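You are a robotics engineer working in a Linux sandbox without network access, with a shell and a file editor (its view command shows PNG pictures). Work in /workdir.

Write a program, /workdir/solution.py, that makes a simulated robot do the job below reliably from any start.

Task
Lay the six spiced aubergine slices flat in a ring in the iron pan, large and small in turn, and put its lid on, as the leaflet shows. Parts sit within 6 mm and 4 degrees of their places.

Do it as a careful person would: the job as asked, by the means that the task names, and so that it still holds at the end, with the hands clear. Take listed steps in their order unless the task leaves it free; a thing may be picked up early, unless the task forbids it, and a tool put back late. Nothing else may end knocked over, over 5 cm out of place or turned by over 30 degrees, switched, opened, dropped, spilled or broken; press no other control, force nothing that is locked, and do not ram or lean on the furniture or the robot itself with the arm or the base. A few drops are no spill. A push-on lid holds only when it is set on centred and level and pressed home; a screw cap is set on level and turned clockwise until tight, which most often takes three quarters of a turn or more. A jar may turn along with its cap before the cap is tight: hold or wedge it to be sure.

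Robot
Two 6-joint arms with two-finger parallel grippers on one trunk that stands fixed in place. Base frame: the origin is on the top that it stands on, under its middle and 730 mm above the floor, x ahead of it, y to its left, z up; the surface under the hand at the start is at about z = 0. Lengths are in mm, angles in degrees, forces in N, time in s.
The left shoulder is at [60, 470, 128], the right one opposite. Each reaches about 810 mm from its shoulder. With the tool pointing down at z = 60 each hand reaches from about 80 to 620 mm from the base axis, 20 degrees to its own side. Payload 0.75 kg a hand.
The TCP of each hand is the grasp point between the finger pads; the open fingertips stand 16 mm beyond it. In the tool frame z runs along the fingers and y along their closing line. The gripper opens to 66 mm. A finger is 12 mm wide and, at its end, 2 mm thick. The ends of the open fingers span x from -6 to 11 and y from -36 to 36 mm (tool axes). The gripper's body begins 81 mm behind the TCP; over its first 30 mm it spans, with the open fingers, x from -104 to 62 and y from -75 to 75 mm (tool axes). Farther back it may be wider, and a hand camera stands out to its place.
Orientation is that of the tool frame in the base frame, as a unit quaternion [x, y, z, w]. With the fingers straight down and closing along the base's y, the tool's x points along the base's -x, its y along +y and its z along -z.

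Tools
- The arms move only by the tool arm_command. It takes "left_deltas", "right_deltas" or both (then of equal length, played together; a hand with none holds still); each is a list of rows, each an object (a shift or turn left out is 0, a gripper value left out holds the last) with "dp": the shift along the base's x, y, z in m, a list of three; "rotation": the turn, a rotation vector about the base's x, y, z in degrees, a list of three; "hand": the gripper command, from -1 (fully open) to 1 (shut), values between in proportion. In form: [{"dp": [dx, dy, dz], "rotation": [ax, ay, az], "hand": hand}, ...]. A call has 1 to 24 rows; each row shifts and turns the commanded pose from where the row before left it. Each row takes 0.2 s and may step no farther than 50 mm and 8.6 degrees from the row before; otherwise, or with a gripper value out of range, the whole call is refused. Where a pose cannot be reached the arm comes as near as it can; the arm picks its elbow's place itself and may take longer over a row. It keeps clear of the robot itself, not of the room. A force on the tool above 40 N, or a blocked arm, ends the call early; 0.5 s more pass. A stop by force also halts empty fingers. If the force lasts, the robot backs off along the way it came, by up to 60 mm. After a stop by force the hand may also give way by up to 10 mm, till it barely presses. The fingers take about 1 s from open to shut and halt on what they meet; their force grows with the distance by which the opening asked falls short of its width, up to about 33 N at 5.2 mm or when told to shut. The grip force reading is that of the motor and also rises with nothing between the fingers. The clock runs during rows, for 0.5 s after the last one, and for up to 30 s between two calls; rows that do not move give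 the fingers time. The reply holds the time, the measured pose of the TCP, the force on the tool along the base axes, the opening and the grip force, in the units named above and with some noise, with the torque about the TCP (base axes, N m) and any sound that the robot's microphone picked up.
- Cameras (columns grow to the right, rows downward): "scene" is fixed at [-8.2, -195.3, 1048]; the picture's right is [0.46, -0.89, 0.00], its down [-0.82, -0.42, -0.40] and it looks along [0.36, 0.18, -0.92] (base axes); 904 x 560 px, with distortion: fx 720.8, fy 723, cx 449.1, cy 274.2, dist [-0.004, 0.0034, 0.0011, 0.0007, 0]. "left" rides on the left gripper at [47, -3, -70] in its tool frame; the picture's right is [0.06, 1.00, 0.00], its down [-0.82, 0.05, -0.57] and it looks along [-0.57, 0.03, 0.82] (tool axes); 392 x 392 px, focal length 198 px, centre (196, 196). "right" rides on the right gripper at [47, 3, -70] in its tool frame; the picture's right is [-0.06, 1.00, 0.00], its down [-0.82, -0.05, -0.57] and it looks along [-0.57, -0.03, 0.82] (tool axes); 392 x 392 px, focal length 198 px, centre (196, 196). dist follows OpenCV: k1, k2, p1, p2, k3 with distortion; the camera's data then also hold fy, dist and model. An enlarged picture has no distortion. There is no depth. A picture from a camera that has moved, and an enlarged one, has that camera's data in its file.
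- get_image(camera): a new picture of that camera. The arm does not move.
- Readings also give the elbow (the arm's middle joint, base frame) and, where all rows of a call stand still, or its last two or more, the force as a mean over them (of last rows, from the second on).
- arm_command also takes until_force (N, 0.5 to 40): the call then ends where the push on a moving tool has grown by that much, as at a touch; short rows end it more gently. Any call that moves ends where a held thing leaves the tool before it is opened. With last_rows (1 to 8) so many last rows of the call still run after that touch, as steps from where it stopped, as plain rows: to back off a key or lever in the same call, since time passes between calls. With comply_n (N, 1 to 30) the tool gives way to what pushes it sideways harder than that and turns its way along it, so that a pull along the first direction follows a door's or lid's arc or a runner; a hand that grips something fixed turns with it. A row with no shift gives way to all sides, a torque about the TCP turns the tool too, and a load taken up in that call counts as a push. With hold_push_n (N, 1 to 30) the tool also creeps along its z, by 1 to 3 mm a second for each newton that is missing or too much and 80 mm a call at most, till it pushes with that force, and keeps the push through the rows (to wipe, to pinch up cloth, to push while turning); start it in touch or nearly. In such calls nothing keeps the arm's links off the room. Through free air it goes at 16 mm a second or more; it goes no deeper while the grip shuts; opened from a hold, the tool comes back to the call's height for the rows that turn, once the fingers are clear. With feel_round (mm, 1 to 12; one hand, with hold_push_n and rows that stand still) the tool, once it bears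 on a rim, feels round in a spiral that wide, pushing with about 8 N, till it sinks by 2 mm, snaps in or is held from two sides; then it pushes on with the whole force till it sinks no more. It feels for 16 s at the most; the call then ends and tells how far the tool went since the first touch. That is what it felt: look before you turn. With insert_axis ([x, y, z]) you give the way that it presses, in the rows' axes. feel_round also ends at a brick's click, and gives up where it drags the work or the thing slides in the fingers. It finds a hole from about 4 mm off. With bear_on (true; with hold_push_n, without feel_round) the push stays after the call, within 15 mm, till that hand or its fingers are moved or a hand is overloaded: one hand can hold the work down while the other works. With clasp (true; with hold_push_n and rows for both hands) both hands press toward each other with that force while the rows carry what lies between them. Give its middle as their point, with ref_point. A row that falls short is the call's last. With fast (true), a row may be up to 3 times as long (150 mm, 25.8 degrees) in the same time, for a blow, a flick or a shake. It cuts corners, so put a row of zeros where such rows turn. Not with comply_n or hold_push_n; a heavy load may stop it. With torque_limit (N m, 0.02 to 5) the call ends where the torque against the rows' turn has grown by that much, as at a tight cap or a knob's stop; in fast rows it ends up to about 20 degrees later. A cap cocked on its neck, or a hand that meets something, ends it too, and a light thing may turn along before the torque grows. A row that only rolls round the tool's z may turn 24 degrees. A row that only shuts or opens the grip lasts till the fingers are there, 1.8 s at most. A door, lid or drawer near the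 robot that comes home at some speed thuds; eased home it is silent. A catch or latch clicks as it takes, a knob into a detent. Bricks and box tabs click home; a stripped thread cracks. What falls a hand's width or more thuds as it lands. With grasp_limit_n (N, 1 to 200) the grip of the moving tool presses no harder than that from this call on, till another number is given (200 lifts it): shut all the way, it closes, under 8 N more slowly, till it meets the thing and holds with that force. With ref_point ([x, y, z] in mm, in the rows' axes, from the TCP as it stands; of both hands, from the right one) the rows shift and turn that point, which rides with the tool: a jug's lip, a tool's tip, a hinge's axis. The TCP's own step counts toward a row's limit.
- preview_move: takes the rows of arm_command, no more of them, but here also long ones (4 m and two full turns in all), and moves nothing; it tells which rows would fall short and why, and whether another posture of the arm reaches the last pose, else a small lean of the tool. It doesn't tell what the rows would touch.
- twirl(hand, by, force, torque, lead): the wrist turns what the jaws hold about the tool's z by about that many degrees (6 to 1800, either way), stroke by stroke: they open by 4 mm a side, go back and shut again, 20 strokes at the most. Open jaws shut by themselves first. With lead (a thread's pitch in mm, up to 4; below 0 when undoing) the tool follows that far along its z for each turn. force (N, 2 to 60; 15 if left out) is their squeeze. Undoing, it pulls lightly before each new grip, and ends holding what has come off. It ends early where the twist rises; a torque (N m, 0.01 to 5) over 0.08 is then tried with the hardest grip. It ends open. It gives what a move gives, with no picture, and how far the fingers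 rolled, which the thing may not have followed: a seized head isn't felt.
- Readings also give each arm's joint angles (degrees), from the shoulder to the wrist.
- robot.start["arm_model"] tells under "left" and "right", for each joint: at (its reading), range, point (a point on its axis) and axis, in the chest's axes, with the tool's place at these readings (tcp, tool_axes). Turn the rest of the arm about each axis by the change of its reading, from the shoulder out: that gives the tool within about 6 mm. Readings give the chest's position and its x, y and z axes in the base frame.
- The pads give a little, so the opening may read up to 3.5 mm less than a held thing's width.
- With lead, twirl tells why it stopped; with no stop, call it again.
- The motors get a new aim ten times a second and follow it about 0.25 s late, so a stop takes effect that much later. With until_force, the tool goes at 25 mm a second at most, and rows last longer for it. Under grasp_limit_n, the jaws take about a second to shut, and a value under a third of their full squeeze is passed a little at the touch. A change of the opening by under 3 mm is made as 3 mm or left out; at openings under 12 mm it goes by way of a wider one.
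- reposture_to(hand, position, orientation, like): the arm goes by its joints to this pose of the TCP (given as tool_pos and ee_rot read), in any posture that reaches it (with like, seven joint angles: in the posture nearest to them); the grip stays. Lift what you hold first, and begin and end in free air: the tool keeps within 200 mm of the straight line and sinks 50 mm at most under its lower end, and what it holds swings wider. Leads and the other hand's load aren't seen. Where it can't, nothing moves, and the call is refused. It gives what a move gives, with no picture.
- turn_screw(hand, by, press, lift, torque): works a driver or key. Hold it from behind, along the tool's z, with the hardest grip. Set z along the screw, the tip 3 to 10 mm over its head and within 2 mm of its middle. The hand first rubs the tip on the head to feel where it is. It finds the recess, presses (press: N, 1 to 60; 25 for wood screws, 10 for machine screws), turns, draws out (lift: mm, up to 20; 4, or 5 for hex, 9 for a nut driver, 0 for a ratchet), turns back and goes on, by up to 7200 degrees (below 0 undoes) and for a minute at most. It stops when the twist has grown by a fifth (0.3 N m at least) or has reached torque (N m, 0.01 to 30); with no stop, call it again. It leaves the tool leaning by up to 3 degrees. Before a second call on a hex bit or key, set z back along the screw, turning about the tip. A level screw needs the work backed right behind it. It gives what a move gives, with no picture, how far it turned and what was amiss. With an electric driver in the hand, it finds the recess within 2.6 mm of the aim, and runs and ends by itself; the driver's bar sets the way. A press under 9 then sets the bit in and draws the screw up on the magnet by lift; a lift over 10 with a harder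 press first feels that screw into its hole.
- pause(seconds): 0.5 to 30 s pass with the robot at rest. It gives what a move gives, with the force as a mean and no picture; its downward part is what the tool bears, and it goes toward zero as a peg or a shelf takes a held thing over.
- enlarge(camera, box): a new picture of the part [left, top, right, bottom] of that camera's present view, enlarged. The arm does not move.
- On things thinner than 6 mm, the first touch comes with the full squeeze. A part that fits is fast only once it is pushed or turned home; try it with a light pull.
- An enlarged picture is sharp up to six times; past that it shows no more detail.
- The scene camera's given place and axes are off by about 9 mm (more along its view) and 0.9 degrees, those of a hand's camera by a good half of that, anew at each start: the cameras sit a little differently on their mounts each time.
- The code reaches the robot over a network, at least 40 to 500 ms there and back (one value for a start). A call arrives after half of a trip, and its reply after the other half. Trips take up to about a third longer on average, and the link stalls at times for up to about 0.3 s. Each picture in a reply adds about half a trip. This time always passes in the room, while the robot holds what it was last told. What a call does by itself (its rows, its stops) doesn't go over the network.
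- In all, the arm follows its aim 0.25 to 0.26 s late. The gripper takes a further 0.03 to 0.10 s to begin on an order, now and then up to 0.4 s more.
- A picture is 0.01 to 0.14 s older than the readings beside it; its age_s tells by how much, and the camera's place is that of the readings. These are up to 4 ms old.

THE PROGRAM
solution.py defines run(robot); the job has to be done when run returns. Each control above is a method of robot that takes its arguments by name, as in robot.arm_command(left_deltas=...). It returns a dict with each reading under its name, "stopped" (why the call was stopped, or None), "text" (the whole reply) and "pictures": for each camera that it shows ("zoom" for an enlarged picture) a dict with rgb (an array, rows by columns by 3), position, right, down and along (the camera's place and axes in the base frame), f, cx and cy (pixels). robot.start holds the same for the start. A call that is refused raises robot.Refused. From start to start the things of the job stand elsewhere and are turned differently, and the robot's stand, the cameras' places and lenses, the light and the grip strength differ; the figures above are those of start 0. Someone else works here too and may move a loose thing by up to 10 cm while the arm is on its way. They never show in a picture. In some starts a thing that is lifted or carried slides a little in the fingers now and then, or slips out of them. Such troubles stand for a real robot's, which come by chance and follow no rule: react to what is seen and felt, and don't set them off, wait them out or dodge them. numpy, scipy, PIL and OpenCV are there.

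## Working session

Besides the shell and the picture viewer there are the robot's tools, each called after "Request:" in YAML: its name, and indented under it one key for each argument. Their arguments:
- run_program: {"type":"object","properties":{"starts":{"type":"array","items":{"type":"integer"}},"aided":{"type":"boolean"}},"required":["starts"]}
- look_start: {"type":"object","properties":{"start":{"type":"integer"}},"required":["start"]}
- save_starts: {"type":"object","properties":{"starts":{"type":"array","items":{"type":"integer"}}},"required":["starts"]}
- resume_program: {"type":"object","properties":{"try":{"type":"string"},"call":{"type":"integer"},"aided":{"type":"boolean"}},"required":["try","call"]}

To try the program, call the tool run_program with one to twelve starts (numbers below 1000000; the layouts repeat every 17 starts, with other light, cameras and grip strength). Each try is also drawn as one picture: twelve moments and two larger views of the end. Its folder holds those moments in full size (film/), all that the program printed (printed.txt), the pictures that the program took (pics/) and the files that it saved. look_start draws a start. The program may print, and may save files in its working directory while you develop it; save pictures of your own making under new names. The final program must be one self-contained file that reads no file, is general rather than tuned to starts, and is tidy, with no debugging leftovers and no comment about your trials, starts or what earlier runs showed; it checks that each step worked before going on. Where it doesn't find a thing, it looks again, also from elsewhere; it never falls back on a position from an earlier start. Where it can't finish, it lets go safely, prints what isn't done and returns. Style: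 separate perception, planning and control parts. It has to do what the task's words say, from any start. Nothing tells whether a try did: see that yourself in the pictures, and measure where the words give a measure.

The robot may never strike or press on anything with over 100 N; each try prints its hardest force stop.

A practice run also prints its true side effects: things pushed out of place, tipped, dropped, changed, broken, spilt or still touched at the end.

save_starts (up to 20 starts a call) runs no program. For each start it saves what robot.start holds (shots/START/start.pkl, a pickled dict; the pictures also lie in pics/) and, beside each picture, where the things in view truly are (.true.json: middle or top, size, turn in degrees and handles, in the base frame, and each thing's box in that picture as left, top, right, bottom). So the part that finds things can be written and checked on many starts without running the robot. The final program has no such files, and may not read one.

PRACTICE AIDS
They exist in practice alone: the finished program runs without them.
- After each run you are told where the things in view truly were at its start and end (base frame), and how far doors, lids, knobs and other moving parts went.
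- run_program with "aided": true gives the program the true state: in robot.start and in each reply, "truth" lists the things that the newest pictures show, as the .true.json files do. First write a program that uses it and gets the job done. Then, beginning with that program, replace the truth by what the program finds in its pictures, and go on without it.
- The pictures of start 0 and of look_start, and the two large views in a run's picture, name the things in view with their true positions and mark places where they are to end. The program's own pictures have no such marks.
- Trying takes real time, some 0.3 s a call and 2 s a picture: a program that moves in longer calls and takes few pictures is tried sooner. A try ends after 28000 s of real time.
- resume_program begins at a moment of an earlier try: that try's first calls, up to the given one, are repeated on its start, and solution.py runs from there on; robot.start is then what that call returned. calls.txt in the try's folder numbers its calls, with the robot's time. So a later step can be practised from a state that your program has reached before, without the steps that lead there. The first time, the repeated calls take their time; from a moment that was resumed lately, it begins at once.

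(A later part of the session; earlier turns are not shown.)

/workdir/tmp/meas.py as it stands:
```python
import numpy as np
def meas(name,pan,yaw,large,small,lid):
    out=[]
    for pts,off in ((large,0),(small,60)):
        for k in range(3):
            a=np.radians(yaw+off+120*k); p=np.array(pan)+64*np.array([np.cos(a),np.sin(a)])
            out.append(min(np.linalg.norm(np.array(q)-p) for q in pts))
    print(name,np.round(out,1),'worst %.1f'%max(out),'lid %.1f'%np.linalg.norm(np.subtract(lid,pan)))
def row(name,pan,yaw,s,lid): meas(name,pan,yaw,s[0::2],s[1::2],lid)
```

Request:
run_program:
  starts: [1012,1013,1014,1015,1016,1017,1018,1019,1020,1021,1022,1023]

```text
start 1012: the program ran to its end; ended at 343 s after 182 calls; force stops 0; side effects: none; picture: runs/030_start1012/film.png
truly, at the start (base frame, mm): iron pan middle [347.0, -27.0, 37.0], turned -91.0 degrees; large spiced slice middle [260.0, 271.0, 25.0], turned -91.0 degrees; small spiced slice middle [259.0, 188.0, 25.0], turned -21.0 degrees; large spiced slice middle [347.0, 186.0, 25.0], turned 49.0 degrees; small spiced slice middle [436.0, 268.0, 25.0], turned 119.0 degrees; large spiced slice middle [434.0, 184.0, 25.0], turned -171.0 degrees; small spiced slice middle [348.0, 270.0, 25.0], turned -101.0 degrees; domed pan lid middle [285.0, -342.0, 43.0], turned -87.0 degrees; white styling board middle [342.0, -47.0, 6.0], turned -91.0 degrees; slice tray middle [347.0, 228.0, 18.0], turned -91.0 degrees; red towel middle [271.0, 428.0, 25.0], its own corners [[364.0, 356.0, 1.0], [257.0, 448.0, 1.0], [221.0, 362.0, 1.0], [352.0, 472.0, 1.0]], 21% lying open; pan leaflet middle [646.0, -70.0, 133.0], turned -90.0 degrees
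truly, at the end (base frame, mm): iron pan middle [347.0, -27.0, 37.0], turned -91.0 degrees; large spiced slice middle [293.0, 6.0, 25.0], turned -105.0 degrees; small spiced slice middle [402.0, -58.0, 25.0], turned -65.0 degrees; large spiced slice middle [402.0, 6.0, 25.0], turned 89.0 degrees; small spiced slice middle [348.0, 37.0, 25.0], turned 106.0 degrees; large spiced slice middle [347.0, -91.0, 25.0], turned 164.0 degrees; small spiced slice middle [292.0, -59.0, 25.0], turned -137.0 degrees; domed pan lid middle [347.0, -28.0, 87.0], turned -59.0 degrees; red towel middle [271.0, 428.0, 25.0], its own corners [[364.0, 356.0, 1.0], [257.0, 448.0, 1.0], [221.0, 362.0, 1.0], [352.0, 472.0, 1.0]], 21% lying open; slice tray middle [347.0, 228.0, 18.0], turned -91.0 degrees; white styling board middle [342.0, -47.0, 6.0], turned -91.0 degrees; pan leaflet middle [646.0, -70.0, 133.0], turned -90.0 degrees
Done.
takes 7 warn 0   EST [1.8, 3.0, 1.6, 3.0, 1.5, 1.2] pan [338.4 -26.6 -90.5] lid [ 0.5  0.5 -0.1] [-0.  0.]

start 1013: the program ran to its end; ended at 319 s after 177 calls; force stops 0; side effects: none; picture: runs/030_start1013/film.png
truly, at the start (base frame, mm): iron pan middle [356.0, 50.0, 37.0], turned -90.0 degrees; large spiced slice middle [263.0, 347.0, 25.0], turned -90.0 degrees; small spiced slice middle [263.0, 263.0, 25.0], turned -20.0 degrees; large spiced slice middle [351.0, 263.0, 25.0], turned 50.0 degrees; small spiced slice middle [439.0, 347.0, 25.0], turned 120.0 degrees; large spiced slice middle [439.0, 263.0, 25.0], turned -170.0 degrees; small spiced slice middle [351.0, 347.0, 25.0], turned -100.0 degrees; domed pan lid middle [336.0, -278.0, 43.0], turned -21.0 degrees; slice tray middle [351.0, 305.0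, 18.0], turned -90.0 degrees; red towel middle [271.0, 528.0, 25.0], its own corners [[364.0, 456.0, 1.0], [257.0, 548.0, 1.0], [221.0, 462.0, 1.0], [352.0, 572.0, 1.0]], 21% lying open
truly, at the end (base frame, mm): iron pan middle [356.0, 50.0, 37.0], turned -90.0 degrees; large spiced slice middle [301.0, 83.0, 25.0], turned -117.0 degrees; small spiced slice middle [302.0, 18.0, 25.0], turned -32.0 degrees; large spiced slice middle [356.0, -16.0, 25.0], turned 16.0 degrees; small spiced slice middle [356.0, 114.0, 25.0], turned 98.0 degrees; large spiced slice middle [412.0, 82.0, 25.0], turned -174.0 degrees; small spiced slice middle [414.0, 18.0, 25.0], turned -175.0 degrees; domed pan lid middle [355.0, 50.0, 87.0], turned -1.0 degrees; slice tray middle [351.0, 305.0, 18.0], turned -90.0 degrees; red towel middle [271.0, 528.0, 25.0], its own corners [[364.0, 456.0, 1.0], [257.0, 548.0, 1.0], [221.0, 462.0, 1.0], [352.0, 572.0, 1.0]], 21% lying open; white styling board middle [351.0, 30.0, 6.0], turned -90.0 degrees
Done.
takes 7 warn 0   EST [2.2, 1.3, 1.2, 2.8, 0.8, 0.4] pan [356.6  49.9 -89.6] lid [-0.8 -0.  -0. ] [ 0. -0.]

start 1014: the program ran to its end; ended at 348 s after 184 calls; force stops 0; side effects: none; picture: runs/030_start1014/film.png
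truly, at the start (base frame, mm): iron pan middle [358.0, -7.0, 37.0], turned -94.0 degrees; large spiced slice middle [249.0, 319.0, 25.0], turned -90.0 degrees; small spiced slice middle [249.0, 235.0, 25.0], turned -20.0 degrees; large spiced slice middle [337.0, 235.0, 25.0], turned 50.0 degrees; small spiced slice middle [425.0, 319.0, 25.0], turned 120.0 degrees; large spiced slice middle [425.0, 235.0, 25.0], turned -170.0 degrees; small spiced slice middle [337.0, 319.0, 25.0], turned -100.0 degrees; domed pan lid middle [293.0, -347.0, 43.0], turned 75.0 degrees; slice tray middle [337.0, 277.0, 18.0], turned -90.0 degrees; red towel middle [271.0, 478.0, 25.0], its own corners [[364.0, 406.0, 1.0], [257.0, 498.0, 1.0], [221.0, 412.0, 1.0], [352.0, 522.0, 1.0]], 21% lying open
truly, at the end (base frame, mm): iron pan middle [358.0, -7.0, 37.0], turned -94.0 degrees; large spiced slice middle [304.0, 29.0, 25.0], turned -112.0 degrees; small spiced slice middle [362.0, 58.0, 25.0], turned 22.0 degrees; large spiced slice middle [353.0, -71.0, 25.0], turned 28.0 degrees; small spiced slice middle [413.0, -41.0, 25.0], turned 47.0 degrees; large spiced slice middle [414.0, 22.0, 25.0], turned -164.0 degrees; small spiced slice middle [301.0, -34.0, 25.0], turned -132.0 degrees; domed pan lid middle [357.0, -8.0, 87.0], turned 84.0 degrees; red towel middle [271.0, 478.0, 25.0], its own corners [[364.0, 406.0, 1.0], [257.0, 498.0, 1.0], [221.0, 412.0, 1.0], [352.0, 522.0, 1.0]], 21% lying open; slice tray middle [337.0, 277.0, 18.0], turned -90.0 degrees
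Done.
takes 7 warn 0   EST [0.5, 2.2, 1.6, 2.8, 1.9, 1.7] pan [362.6  -5.4 -94.2] lid [-0.9 -0.9  0. ] [-0.  0.]

start 1015: the program ran to its end; ended at 337 s after 185 calls; force stops 0; side effects: none; picture: runs/030_start1015/film.png
truly, at the start (base frame, mm): iron pan middle [340.0, 24.0, 37.0], turned -89.0 degrees; large spiced slice middle [243.0, 319.0, 25.0], turned -89.0 degrees; small spiced slice middle [244.0, 235.0, 25.0], turned -19.0 degrees; large spiced slice middle [332.0, 237.0, 25.0], turned 51.0 degrees; small spiced slice middle [419.0, 322.0, 25.0], turned 121.0 degrees; large spiced slice middle [420.0, 238.0, 25.0], turned -169.0 degrees; small spiced slice middle [331.0, 320.0, 25.0], turned -99.0 degrees; domed pan lid middle [255.0, -271.0, 43.0], turned 95.0 degrees; red towel middle [271.0, 478.0, 25.0], its own corners [[364.0, 406.0, 1.0], [257.0, 498.0, 1.0], [221.0, 412.0, 1.0], [352.0, 522.0, 1.0]], 21% lying open; slice tray middle [332.0, 279.0, 18.0], turned -89.0 degrees
truly, at the end (base frame, mm): iron pan middle [340.0, 24.0, 37.0], turned -89.0 degrees; large spiced slice middle [393.0, 58.0, 25.0], turned -167.0 degrees; small spiced slice middle [339.0, 86.0, 25.0], turned 13.0 degrees; large spiced slice middle [341.0, -41.0, 25.0], turned 25.0 degrees; small spiced slice middle [397.0, -7.0, 25.0], turned 50.0 degrees; large spiced slice middle [285.0, 53.0, 25.0], turned -168.0 degrees; small spiced slice middle [286.0, -8.0, 25.0], turned -125.0 degrees; domed pan lid middle [339.0, 22.0, 87.0], turned 101.0 degrees; slice tray middle [332.0, 279.0, 18.0], turned -89.0 degrees
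Done.
takes 7 warn 0   EST [0.7, 2.0, 1.6, 1.7, 1.1, 1.3] pan [347.2  22.1 -89.6] lid [-1.3 -2.  -0. ] [ 0. -0.]

start 1016: the program ran to its end; ended at 325 s after 182 calls; force stops 0; side effects: none; picture: runs/030_start1016/film.png
truly, at the start (base frame, mm): iron pan middle [345.0, -7.0, 37.0], turned 177.0 degrees; large spiced slice middle [246.0, 307.0, 25.0], turned -91.0 degrees; small spiced slice middle [245.0, 223.0, 25.0], turned -21.0 degrees; large spiced slice middle [333.0, 222.0, 25.0], turned 49.0 degrees; small spiced slice middle [422.0, 304.0, 25.0], turned 119.0 degrees; large spiced slice middle [420.0, 220.0, 25.0], turned -171.0 degrees; small spiced slice middle [334.0, 306.0, 25.0], turned -101.0 degrees; domed pan lid middle [365.0, -326.0, 43.0], turned 85.0 degrees; red towel middle [271.0, 478.0, 25.0], its own corners [[364.0, 406.0, 1.0], [257.0, 498.0, 1.0], [221.0, 412.0, 1.0], [352.0, 522.0, 1.0]], 21% lying open; slice tray middle [333.0, 264.0, 18.0], turned -91.0 degrees
truly, at the end (base frame, mm): iron pan middle [345.0, -7.0, 37.0], turned 177.0 degrees; large spiced slice middle [379.0, 46.0, 25.0], turned -138.0 degrees; small spiced slice middle [409.0, -10.0, 25.0], turned -42.0 degrees; large spiced slice middle [374.0, -64.0, 25.0], turned 36.0 degrees; small spiced slice middle [316.0, 50.0, 25.0], turned 154.0 degrees; large spiced slice middle [282.0, -3.0, 25.0], turned 168.0 degrees; small spiced slice middle [310.0, -61.0, 25.0], turned -121.0 degrees; domed pan lid middle [343.0, -7.0, 87.0], turned 114.0 degrees; red towel middle [271.0, 478.0, 25.0], its own corners [[364.0, 406.0, 1.0], [257.0, 498.0, 1.0], [221.0, 412.0, 1.0], [352.0, 522.0, 1.0]], 21% lying open; slice tray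 middle [333.0, 264.0, 18.0], turned -91.0 degrees; white styling board middle [328.0, -11.0, 6.0], turned -91.0 degrees
Done.
takes 7 warn 0   EST [0.5, 0.8, 0.7, 0.5, 0.3, 0.5] pan [ 349.8    1.5 -181.5] lid [-1.7  0.  -0.2] [-0.  0.]

start 1017: the program ran to its end; ended at 312 s after 181 calls; force stops 0; side effects: none; picture: runs/030_start1017/film.png
truly, at the start (base frame, mm): iron pan middle [356.0, 0.0, 37.0], turned -90.0 degrees; large spiced slice middle [263.0, 297.0, 25.0], turned -90.0 degrees; small spiced slice middle [263.0, 213.0, 25.0], turned -20.0 degrees; large spiced slice middle [351.0, 213.0, 25.0], turned 50.0 degrees; small spiced slice middle [439.0, 297.0, 25.0], turned 120.0 degrees; large spiced slice middle [439.0, 213.0, 25.0], turned -170.0 degrees; small spiced slice middle [351.0, 297.0, 25.0], turned -100.0 degrees; domed pan lid middle [325.0, -369.0, 43.0], turned 65.0 degrees; white styling board middle [351.0, -20.0, 6.0], turned -90.0 degrees; slice tray middle [351.0, 255.0, 18.0], turned -90.0 degrees; red towel middle [271.0, 478.0, 25.0], its own corners [[364.0, 406.0, 1.0], [257.0, 498.0, 1.0], [221.0, 412.0, 1.0], [352.0, 522.0, 1.0]], 21% lying open; pan leaflet middle [646.0, -20.0, 133.0], turned -90.0 degrees
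truly, at the end (base frame, mm): iron pan middle [356.0, 0.0, 37.0], turned -90.0 degrees; large spiced slice middle [411.0, 32.0, 25.0], turned -46.0 degrees; small spiced slice middle [300.0, -32.0, 25.0], turned 25.0 degrees; large spiced slice middle [356.0, -64.0, 25.0], turned 35.0 degrees; small spiced slice middle [354.0, 64.0, 25.0], turned 135.0 degrees; large spiced slice middle [301.0, 34.0, 25.0], turned 143.0 degrees; small spiced slice middle [412.0, -32.0, 25.0], turned -170.0 degrees; domed pan lid middle [356.0, 1.0, 87.0], turned 105.0 degrees; red towel middle [271.0, 478.0, 25.0], its own corners [[364.0, 406.0, 1.0], [257.0, 498.0, 1.0], [221.0, 412.0, 1.0], [352.0, 522.0, 1.0]], 21% lying open; slice tray middle [352.0, 256.0, 18.0], turned -90.0 degrees; white styling board middle [351.0, -20.0, 6.0], turned -90.0 degrees
Done.
takes 7 warn 0   EST [1.1, 1.2, 2.5, 1.0, 2.4, 1.3] pan [365.9   7.4 -89.6] lid [-0.2  2.   0. ] [ 0. -0.]

start 1018: the program ran to its end; ended at 315 s after 180 calls; force stops 0; side effects: none; picture: runs/030_start1018/film.png
truly, at the start (base frame, mm): iron pan middle [356.0, 0.0, 37.0], turned -90.0 degrees; large spiced slice middle [263.0, 297.0, 25.0], turned -90.0 degrees; small spiced slice middle [263.0, 213.0, 25.0], turned -20.0 degrees; large spiced slice middle [351.0, 213.0, 25.0], turned 50.0 degrees; small spiced slice middle [439.0, 297.0, 25.0], turned 120.0 degrees; large spiced slice middle [439.0, 213.0, 25.0], turned -170.0 degrees; small spiced slice middle [351.0, 297.0, 25.0], turned -100.0 degrees; domed pan lid middle [327.0, -319.0, 43.0], turned -153.0 degrees; white styling board middle [351.0, -20.0, 6.0], turned -90.0 degrees; slice tray middle [351.0, 255.0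, 18.0], turned -90.0 degrees; red towel middle [271.0, 478.0, 25.0], its own corners [[364.0, 406.0, 1.0], [257.0, 498.0, 1.0], [221.0, 412.0, 1.0], [351.0, 523.0, 1.0]], 21% lying open; pan leaflet middle [648.0, -7.0, 133.0], turned -89.0 degrees
truly, at the end (base frame, mm): iron pan middle [356.0, 0.0, 37.0], turned -90.0 degrees; large spiced slice middle [414.0, 31.0, 25.0], turned -42.0 degrees; small spiced slice middle [411.0, -32.0, 25.0], turned -58.0 degrees; large spiced slice middle [355.0, -64.0, 25.0], turned 26.0 degrees; small spiced slice middle [355.0, 63.0, 25.0], turned 106.0 degrees; large spiced slice middle [300.0, 32.0, 25.0], turned -158.0 degrees; small spiced slice middle [300.0, -33.0, 25.0], turned -127.0 degrees; domed pan lid middle [357.0, 0.0, 87.0], turned -125.0 degrees; slice tray middle [351.0, 255.0, 18.0], turned -90.0 degrees; white styling board middle [351.0, -20.0, 6.0], turned -90.0 degrees
Done.
takes 7 warn 0   EST [1.4, 2.7, 0.8, 0.5, 1.2, 0.8] pan [356.    1.5 -89.4] lid [ 1.   0.3 -0.2] [-0.  0.]

start 1019: the program ran to its end; ended at 301 s after 178 calls; force stops 0; side effects: none; picture: runs/030_start1019/film.png
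truly, at the start (base frame, mm): iron pan middle [356.0, 0.0, 37.0], turned -90.0 degrees; large spiced slice middle [263.0, 297.0, 25.0], turned -90.0 degrees; small spiced slice middle [263.0, 213.0, 25.0], turned -20.0 degrees; large spiced slice middle [351.0, 213.0, 25.0], turned 50.0 degrees; small spiced slice middle [439.0, 297.0, 25.0], turned 120.0 degrees; large spiced slice middle [439.0, 213.0, 25.0], turned -170.0 degrees; small spiced slice middle [351.0, 297.0, 25.0], turned -100.0 degrees; domed pan lid middle [324.0, -349.0, 43.0], turned -38.0 degrees; slice tray middle [351.0, 255.0, 18.0], turned -90.0 degrees; red towel middle [271.0, 478.0, 25.0], its own corners [[364.0, 406.0, 1.0], [257.0, 498.0, 1.0], [221.0, 412.0, 1.0], [352.0, 522.0, 1.0]], 21% lying open
truly, at the end (base frame, mm): iron pan middle [356.0, 0.0, 37.0], turned -90.0 degrees; large spiced slice middle [410.0, 31.0, 25.0], turned -56.0 degrees; small spiced slice middle [301.0, -32.0, 25.0], turned -29.0 degrees; large spiced slice middle [356.0, -65.0, 25.0], turned 31.0 degrees; small spiced slice middle [411.0, -31.0, 25.0], turned 61.0 degrees; large spiced slice middle [300.0, 33.0, 25.0], turned 149.0 degrees; small spiced slice middle [355.0, 65.0, 25.0], turned -74.0 degrees; domed pan lid middle [356.0, -2.0, 87.0], turned -9.0 degrees; red towel middle [271.0, 478.0, 25.0], its own corners [[364.0, 406.0, 1.0], [257.0, 498.0, 1.0], [221.0, 412.0, 1.0], [352.0, 522.0, 1.0]], 21% lying open; slice tray middle [351.0, 255.0, 18.0], turned -90.0 degrees; white styling board middle [351.0, -20.0, 6.0], turned -90.0 degrees
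Done.
takes 7 warn 0   EST [1.4, 1.0, 1.8, 1.0, 2.1, 0.5] pan [360.2 -11.8 -91.4] lid [-0.3 -1.  -0.1] [-0.  0.]

start 1020: the program ran to its end; ended at 414 s after 190 calls; force stops 0; side effects: none; picture: runs/030_start1020/film.png
truly, at the start (base frame, mm): iron pan middle [343.0, 22.0, 37.0], turned -88.0 degrees; large spiced slice middle [242.0, 316.0, 25.0], turned -88.0 degrees; small spiced slice middle [244.0, 233.0, 25.0], turned -18.0 degrees; large spiced slice middle [332.0, 235.0, 25.0], turned 52.0 degrees; small spiced slice middle [418.0, 322.0, 25.0], turned 122.0 degrees; large spiced slice middle [420.0, 237.0, 25.0], turned -168.0 degrees; small spiced slice middle [330.0, 319.0, 25.0], turned -98.0 degrees; domed pan lid middle [349.0, -279.0, 43.0], turned -162.0 degrees; red towel middle [271.0, 478.0, 25.0], its own corners [[364.0, 406.0, 1.0], [257.0, 498.0, 1.0], [221.0, 412.0, 1.0], [352.0, 522.0, 1.0]], 21% lying open; slice tray middle [331.0, 277.0, 18.0], turned -88.0 degrees
truly, at the end (base frame, mm): iron pan middle [343.0, 22.0, 37.0], turned -88.0 degrees; large spiced slice middle [396.0, 56.0, 25.0], turned -40.0 degrees; small spiced slice middle [287.0, -11.0, 25.0], turned -21.0 degrees; large spiced slice middle [345.0, -41.0, 25.0], turned 31.0 degrees; small spiced slice middle [339.0, 86.0, 25.0], turned 121.0 degrees; large spiced slice middle [287.0, 55.0, 25.0], turned 143.0 degrees; small spiced slice middle [399.0, -9.0, 25.0], turned -169.0 degrees; domed pan lid middle [341.0, 21.0, 87.0], turned -141.0 degrees; red towel middle [271.0, 478.0, 25.0], its own corners [[364.0, 406.0, 1.0], [257.0, 498.0, 1.0], [221.0, 412.0, 1.0], [352.0, 522.0, 1.0]], 21% lying open; slice tray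 middle [331.0, 277.0, 18.0], turned -88.0 degrees
Trouble: it is no longer there
Done.
takes 8 warn 0   EST [0.4, 1.1, 2.2, 0.6, 1.9, 1.7] pan [348.6  22.1 -88.4] lid [-1.7 -1.3 -0.1] [ 0. -0.]

start 1021: the program ran to its end; ended at 318 s after 177 calls; force stops 0; side effects: none; picture: runs/030_start1021/film.png
truly, at the start (base frame, mm): iron pan middle [347.0, 11.0, 37.0], turned -89.0 degrees; large spiced slice middle [250.0, 306.0, 25.0], turned -89.0 degrees; small spiced slice middle [251.0, 222.0, 25.0], turned -19.0 degrees; large spiced slice middle [339.0, 224.0, 25.0], turned 51.0 degrees; small spiced slice middle [425.0, 309.0, 25.0], turned 121.0 degrees; large spiced slice middle [427.0, 225.0, 25.0], turned -169.0 degrees; small spiced slice middle [337.0, 307.0, 25.0], turned -99.0 degrees; domed pan lid middle [255.0, -269.0, 43.0], turned -7.0 degrees; slice tray middle [338.0, 266.0, 18.0], turned -89.0 degrees; white styling board middle [343.0, -9.0, 6.0], turned -89.0 degrees; red towel middle [271.0, 478.0, 25.0], its own corners [[364.0, 406.0, 1.0], [257.0, 498.0, 1.0], [221.0, 412.0, 1.0], [351.0, 523.0, 1.0]], 21% lying open; pan leaflet middle [650.0, -44.0, 133.0], turned -89.0 degrees
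truly, at the end (base frame, mm): iron pan middle [347.0, 11.0, 37.0], turned -89.0 degrees; large spiced slice middle [290.0, 42.0, 25.0], turned -110.0 degrees; small spiced slice middle [291.0, -22.0, 25.0], turned -21.0 degrees; large spiced slice middle [402.0, 44.0, 25.0], turned -20.0 degrees; small spiced slice middle [345.0, 74.0, 25.0], turned 131.0 degrees; large spiced slice middle [347.0, -53.0, 25.0], turned 164.0 degrees; small spiced slice middle [404.0, -21.0, 25.0], turned -164.0 degrees; domed pan lid middle [348.0, 12.0, 87.0], turned 6.0 degrees; red towel middle [271.0, 478.0, 25.0], its own corners [[364.0, 406.0, 1.0], [257.0, 498.0, 1.0], [221.0, 412.0, 1.0], [351.0, 523.0, 1.0]], 21% lying open; slice tray middle [338.0, 266.0, 18.0], turned -89.0 degrees; white styling board middle [343.0, -9.0, 6.0], turned -89.0 degrees
Done.
takes 7 warn 0   EST [0.9, 1.3, 1.9, 1.5, 1.3, 1.6] pan [348.4  16.2 -88.4] lid [ 0.3  1.2 -0.1] [ 0. -0.]

start 1022: the program ran to its end; ended at 326 s after 191 calls; force stops 0; side effects: none; picture: runs/030_start1022/film.png
truly, at the start (base frame, mm): iron pan middle [349.0, 14.0, 37.0], turned -90.0 degrees; large spiced slice middle [256.0, 311.0, 25.0], turned -90.0 degrees; small spiced slice middle [257.0, 227.0, 25.0], turned -20.0 degrees; large spiced slice middle [345.0, 228.0, 25.0], turned 50.0 degrees; small spiced slice middle [432.0, 311.0, 25.0], turned 120.0 degrees; large spiced slice middle [432.0, 227.0, 25.0], turned -170.0 degrees; small spiced slice middle [344.0, 311.0, 25.0], turned -100.0 degrees; domed pan lid middle [349.0, -352.0, 43.0], turned 66.0 degrees; red towel middle [271.0, 478.0, 25.0], its own corners [[364.0, 406.0, 1.0], [257.0, 498.0, 1.0],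 [221.0, 412.0, 1.0], [352.0, 522.0, 1.0]], 21% lying open; slice tray middle [344.0, 269.0, 18.0], turned -90.0 degrees
truly, at the end (base frame, mm): iron pan middle [349.0, 14.0, 37.0], turned -90.0 degrees; large spiced slice middle [402.0, 45.0, 25.0], turned -48.0 degrees; small spiced slice middle [405.0, -17.0, 25.0], turned -64.0 degrees; large spiced slice middle [347.0, -48.0, 25.0], turned 29.0 degrees; small spiced slice middle [349.0, 79.0, 25.0], turned -171.0 degrees; large spiced slice middle [292.0, 45.0, 25.0], turned -158.0 degrees; small spiced slice middle [294.0, -17.0, 25.0], turned -130.0 degrees; domed pan lid middle [350.0, 13.0, 87.0], turned 109.0 degrees; red towel middle [271.0, 478.0, 25.0], its own corners [[364.0, 406.0, 1.0], [257.0, 498.0, 1.0], [221.0, 412.0, 1.0], [352.0, 522.0, 1.0]], 21% lying open; slice tray middle [344.0, 269.0, 18.0], turned -90.0 degrees; white styling board middle [344.0, -6.0, 6.0], turned -90.0 degrees
Done.
takes 7 warn 0   EST [2.6, 3.2, 2.1, 1.3, 1.6, 1.2] pan [355.   11.4 -90.6] lid [ 0.6 -0.5 -0.1] [-0.  0.]

start 1023: the program ran to its end; ended at 352 s after 190 calls; force stops 0; side effects: none; picture: runs/030_start1023/film.png
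truly, at the start (base frame, mm): iron pan middle [334.0, 21.0, 37.0], turned -93.0 degrees; large spiced slice middle [254.0, 322.0, 25.0], turned -93.0 degrees; small spiced slice middle [251.0, 238.0, 25.0], turned -23.0 degrees; large spiced slice middle [339.0, 234.0, 25.0], turned 47.0 degrees; small spiced slice middle [430.0, 314.0, 25.0], turned 117.0 degrees; large spiced slice middle [426.0, 230.0, 25.0], turned -173.0 degrees; small spiced slice middle [342.0, 318.0, 25.0], turned -103.0 degrees; domed pan lid middle [286.0, -314.0, 43.0], turned 90.0 degrees; slice tray middle [340.0, 276.0, 18.0], turned -93.0 degrees; red towel middle [271.0, 478.0, 25.0], its own corners [[364.0, 406.0, 1.0], [257.0, 498.0, 1.0], [221.0, 412.0, 1.0], [352.0, 522.0, 1.0]], 21% lying open; white styling board middle [328.0, 1.0, 6.0], turned -93.0 degrees
truly, at the end (base frame, mm): iron pan middle [334.0, 21.0, 37.0], turned -93.0 degrees; large spiced slice middle [281.0, 56.0, 25.0], turned -117.0 degrees; small spiced slice middle [390.0, -12.0, 25.0], turned -82.0 degrees; large spiced slice middle [333.0, -42.0, 25.0], turned 25.0 degrees; small spiced slice middle [339.0, 84.0, 25.0], turned 104.0 degrees; large spiced slice middle [389.0, 52.0, 25.0], turned -156.0 degrees; small spiced slice middle [278.0, -6.0, 25.0], turned -130.0 degrees; domed pan lid middle [334.0, 20.0, 87.0], turned 106.0 degrees; red towel middle [271.0, 478.0, 25.0], its own corners [[364.0, 406.0, 1.0], [257.0, 498.0, 1.0], [221.0, 412.0, 1.0], [352.0, 522.0, 1.0]], 21% lying open; slice tray middle [340.0, 276.0, 18.0], turned -93.0 degrees
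Done.
takes 8 warn 0   EST [1.4, 2.3, 1.3, 3.0, 2.2, 2.4] pan [332.2  18.6 -92.9] lid [ 0. -1. -0.] [ 0. -0.]
```

```bash
cd /workdir/tmp; python3 - <<'P'
from meas import *
row(1012,(347,-27),-91,[(293,6),(402,-58),(402,6),(348,37),(347,-91),(292,-59)],(347,-28))
row(1013,(356,50),-90,[(301,83),(302,18),(356,-16),(356,114),(412,82),(414,18)],(355,50))
row(1014,(358,-7),-94,[(304,29),(362,58),(353,-71),(413,-41),(414,22),(301,-34)],(357,-8))
row(1015,(340,24),-89,[(393,58),(339,86),(341,-41),(397,-7),(285,53),(286,-8)],(339,22))
row(1016,(345,-7),177,[(379,46),(409,-10),(374,-64),(316,50),(282,-3),(310,-61)],(343,-7))
row(1017,(356,0),-90,[(411,32),(300,-32),(356,-64),(354,64),(301,34),(412,-32)],(356,1))
row(1018,(356,0),-90,[(414,31),(411,-32),(355,-64),(355,63),(300,32),(300,-33)],(357,0))
row(1019,(356,0),-90,[(410,31),(301,-32),(356,-65),(411,-31),(300,33),(355,65)],(356,-2))
row(1020,(343,22),-88,[(396,56),(287,-11),(345,-41),(339,86),(287,55),(399,-9)],(341,21))
row(1021,(347,11),-89,[(290,42),(291,-22),(402,44),(345,74),(347,-53),(404,-21)],(348,12))
row(1022,(349,14),-90,[(402,45),(405,-17),(347,-48),(349,79),(292,45),(294,-17)],(350,13))
row(1023,(334,21),-93,[(281,56),(390,-12),(333,-42),(339,84),(389,52),(278,-6)],(334,20))
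P
cd ..; grep -E "TAKE|>>" runs/030_start1020/dev.txt; grep -E "TAKE|>>|EST" runs/030_start1023/dev.txt | cut -c1-120; grep -B5 ">> Trouble" runs/030_start1020/dev.txt | cut -c1-140
```

```text
1012 [1.1 2.2 0.9 2.  0.1 1.4] worst 2.2 lid 1.0
1013 [2.  0.6 1.1 2.6 0.  1.4] worst 2.6 lid 1.0
1014 [0.6 1.8 1.  2.6 1.2 1.2] worst 2.6 lid 1.4
1015 [1.  2.1 2.3 1.  2.  1.3] worst 2.3 lid 2.2
1016 [1.1 0.1 1.1 0.4 0.4 0.1] worst 1.1 lid 2.0
1017 [0.  0.4 2.  0.6 2.  0.6] worst 2.0 lid 1.0
1018 [1.  2.8 0.6 0.4 1.4 1.2] worst 2.8 lid 1.0
1019 [1.  1.7 1.2 1.1 1.4 0.4] worst 1.7 lid 2.0
1020 [1.  1.3 3.  1.1 1.8 2. ] worst 3.0 lid 2.2
1021 [1.1 0.1 1.  1.4 1.3 1.1] worst 1.4 lid 1.4
1022 [2.8 2.6 1.9 1.2 1.  1.1] worst 2.8 lid 1.4
1023 [2.5 2.8 0.7 3.  1.9 2.3] worst 3.0 lid 1.0
TAKE lar [336.6 234.6  24.6  -0.   -0.1   0.    0.1] lean 9 cost 0.0
TAKE lar [246.6 316.2  24.5  -0.    0.   -0.   -0. ] lean 0 cost 0.1
TAKE lar [425.  237.2  24.7  -0.1  -0.8   0.    0.3] lean 0 cost 0.3
TAKE sma [335.3 318.4  25.2   0.2   0.1  -0.    0.1] lean 9 cost 0.0
TAKE sma [249.4 231.9  24.8   0.    0.    0.   -0.1] lean 0 cost 0.0
TAKE sma [423.6 320.9  24.5  -0.1  -0.1   0.    0.1] lean 0 cost 0.1
TAKE Lid [ 354.8 -279.1   18.1   -0.3    0.3    0.     0.1] lean 9 cost 0.0
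>> Trouble: it is no longer there
TAKE Lid [ 357.  -227.3   17.6   -0.2    0.2   -0.     0.1] lean 9 cost 0.0
>> Done.
TAKE lar [337.1 234.4  24.8   0.2   0.    0.    0.1] lean 9 cost 0.0
  EST [1.7, 99.0, 99.0, 63.2, 99.0, 65.7] pan [332.4  20.2 -92.5]
TAKE lar [425.8 229.6  24.5  -0.5  -0.7   0.    0.1] lean 9 cost 0.0
  EST [1.1, 0.9, 99.0, 62.9, 63.2, 64.7] pan [332.8  19.4 -92.6]
TAKE lar [253.2 321.9  25.   -0.1  -0.    0.    0.2] lean 0 cost 0.0
  EST [1.1, 2.0, 1.3, 63.0, 62.0, 63.0] pan [333.2  19.4 -92.8]
TAKE sma [250.3 236.7  24.3   0.   -0.1  -0.    0. ] lean 9 cost 0.0
  EST [0.9, 2.6, 0.8, 1.7, 61.4, 64.2] pan [333.3  19.1 -92.7]
TAKE sma [387.5 -12.2  23.7  -0.2   0.1  -0.    0. ] lean 9 cost 1.2
  EST [1.0, 2.8, 0.8, 1.1, 61.3, 64.6] pan [332.9  18.9 -92.7]
TAKE sma [341.8 317.1  25.4   0.6  -0.1  -0.    0.1] lean 0 cost 0.0
  EST [1.3, 2.5, 1.0, 2.3, 61.6, 1.0] pan [332.4  18.9 -92.8]
TAKE sma [430.6 312.2  25.2   0.2   0.1   0.    0.1] lean 0 cost 0.2
  EST [1.2, 2.5, 1.0, 2.3, 1.2, 1.9] pan [332.5  18.7 -92.8]
TAKE Lid [ 283.8 -316.    18.6   -0.5    0.7   -0.    -0.1] lean 9 cost 0.6
  EST [1.7, 2.4, 1.6, 3.1, 2.4, 2.7] pan [332.   18.5 -92.9] lid [ 1.1 -0.4  0. ] [0. 0.]
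  EST [1.4, 2.3, 1.3, 3.0, 2.2, 2.4] pan [332.2  18.6 -92.9] lid [ 0. -1. -0.] [ 0. -0.]
>> Done.
  pic 42 t=326 r [ 355.2 -279.1  134.6] d [-0.3 -0.4 -0.1] n=6 Lid:0.67/0.97
    move 24>1.5
  pic 43 t=329 r [ 357.7 -278.7   97.8] d [0.1 0.  0.3] n=6 Lid:0.46/0.96
  width 59.0
  EST [0.4, 1.1, 2.0, 0.7, 1.6, 1.4] pan [348.2  21.8 -88.4] lid [   9.1 -248.7  -43.8] [0.  0.3]
>> Trouble: it is no longer there
```

```bash
cd /workdir; cat build.sh; ./build.sh final; wc -l solution.py; python3 -m py_compile solution.py && echo ok; grep -n -i -E "truth|open\(|imwrite|pickle|debug|trial|start [0-9]|TODO|save" solution.py
```

```text
#!/bin/sh
cd /workdir; cat src/p1.py src/p2.py src/p3.py src/p4.py src/p5.py src/p6.py > src/core.py
if [ "$1" = final ]; then cp src/core.py solution.py; else cat src/core.py src/dev.py > solution.py; fi
python3 -m py_compile solution.py && wc -l solution.py
1782 solution.py
1782 solution.py
ok
```

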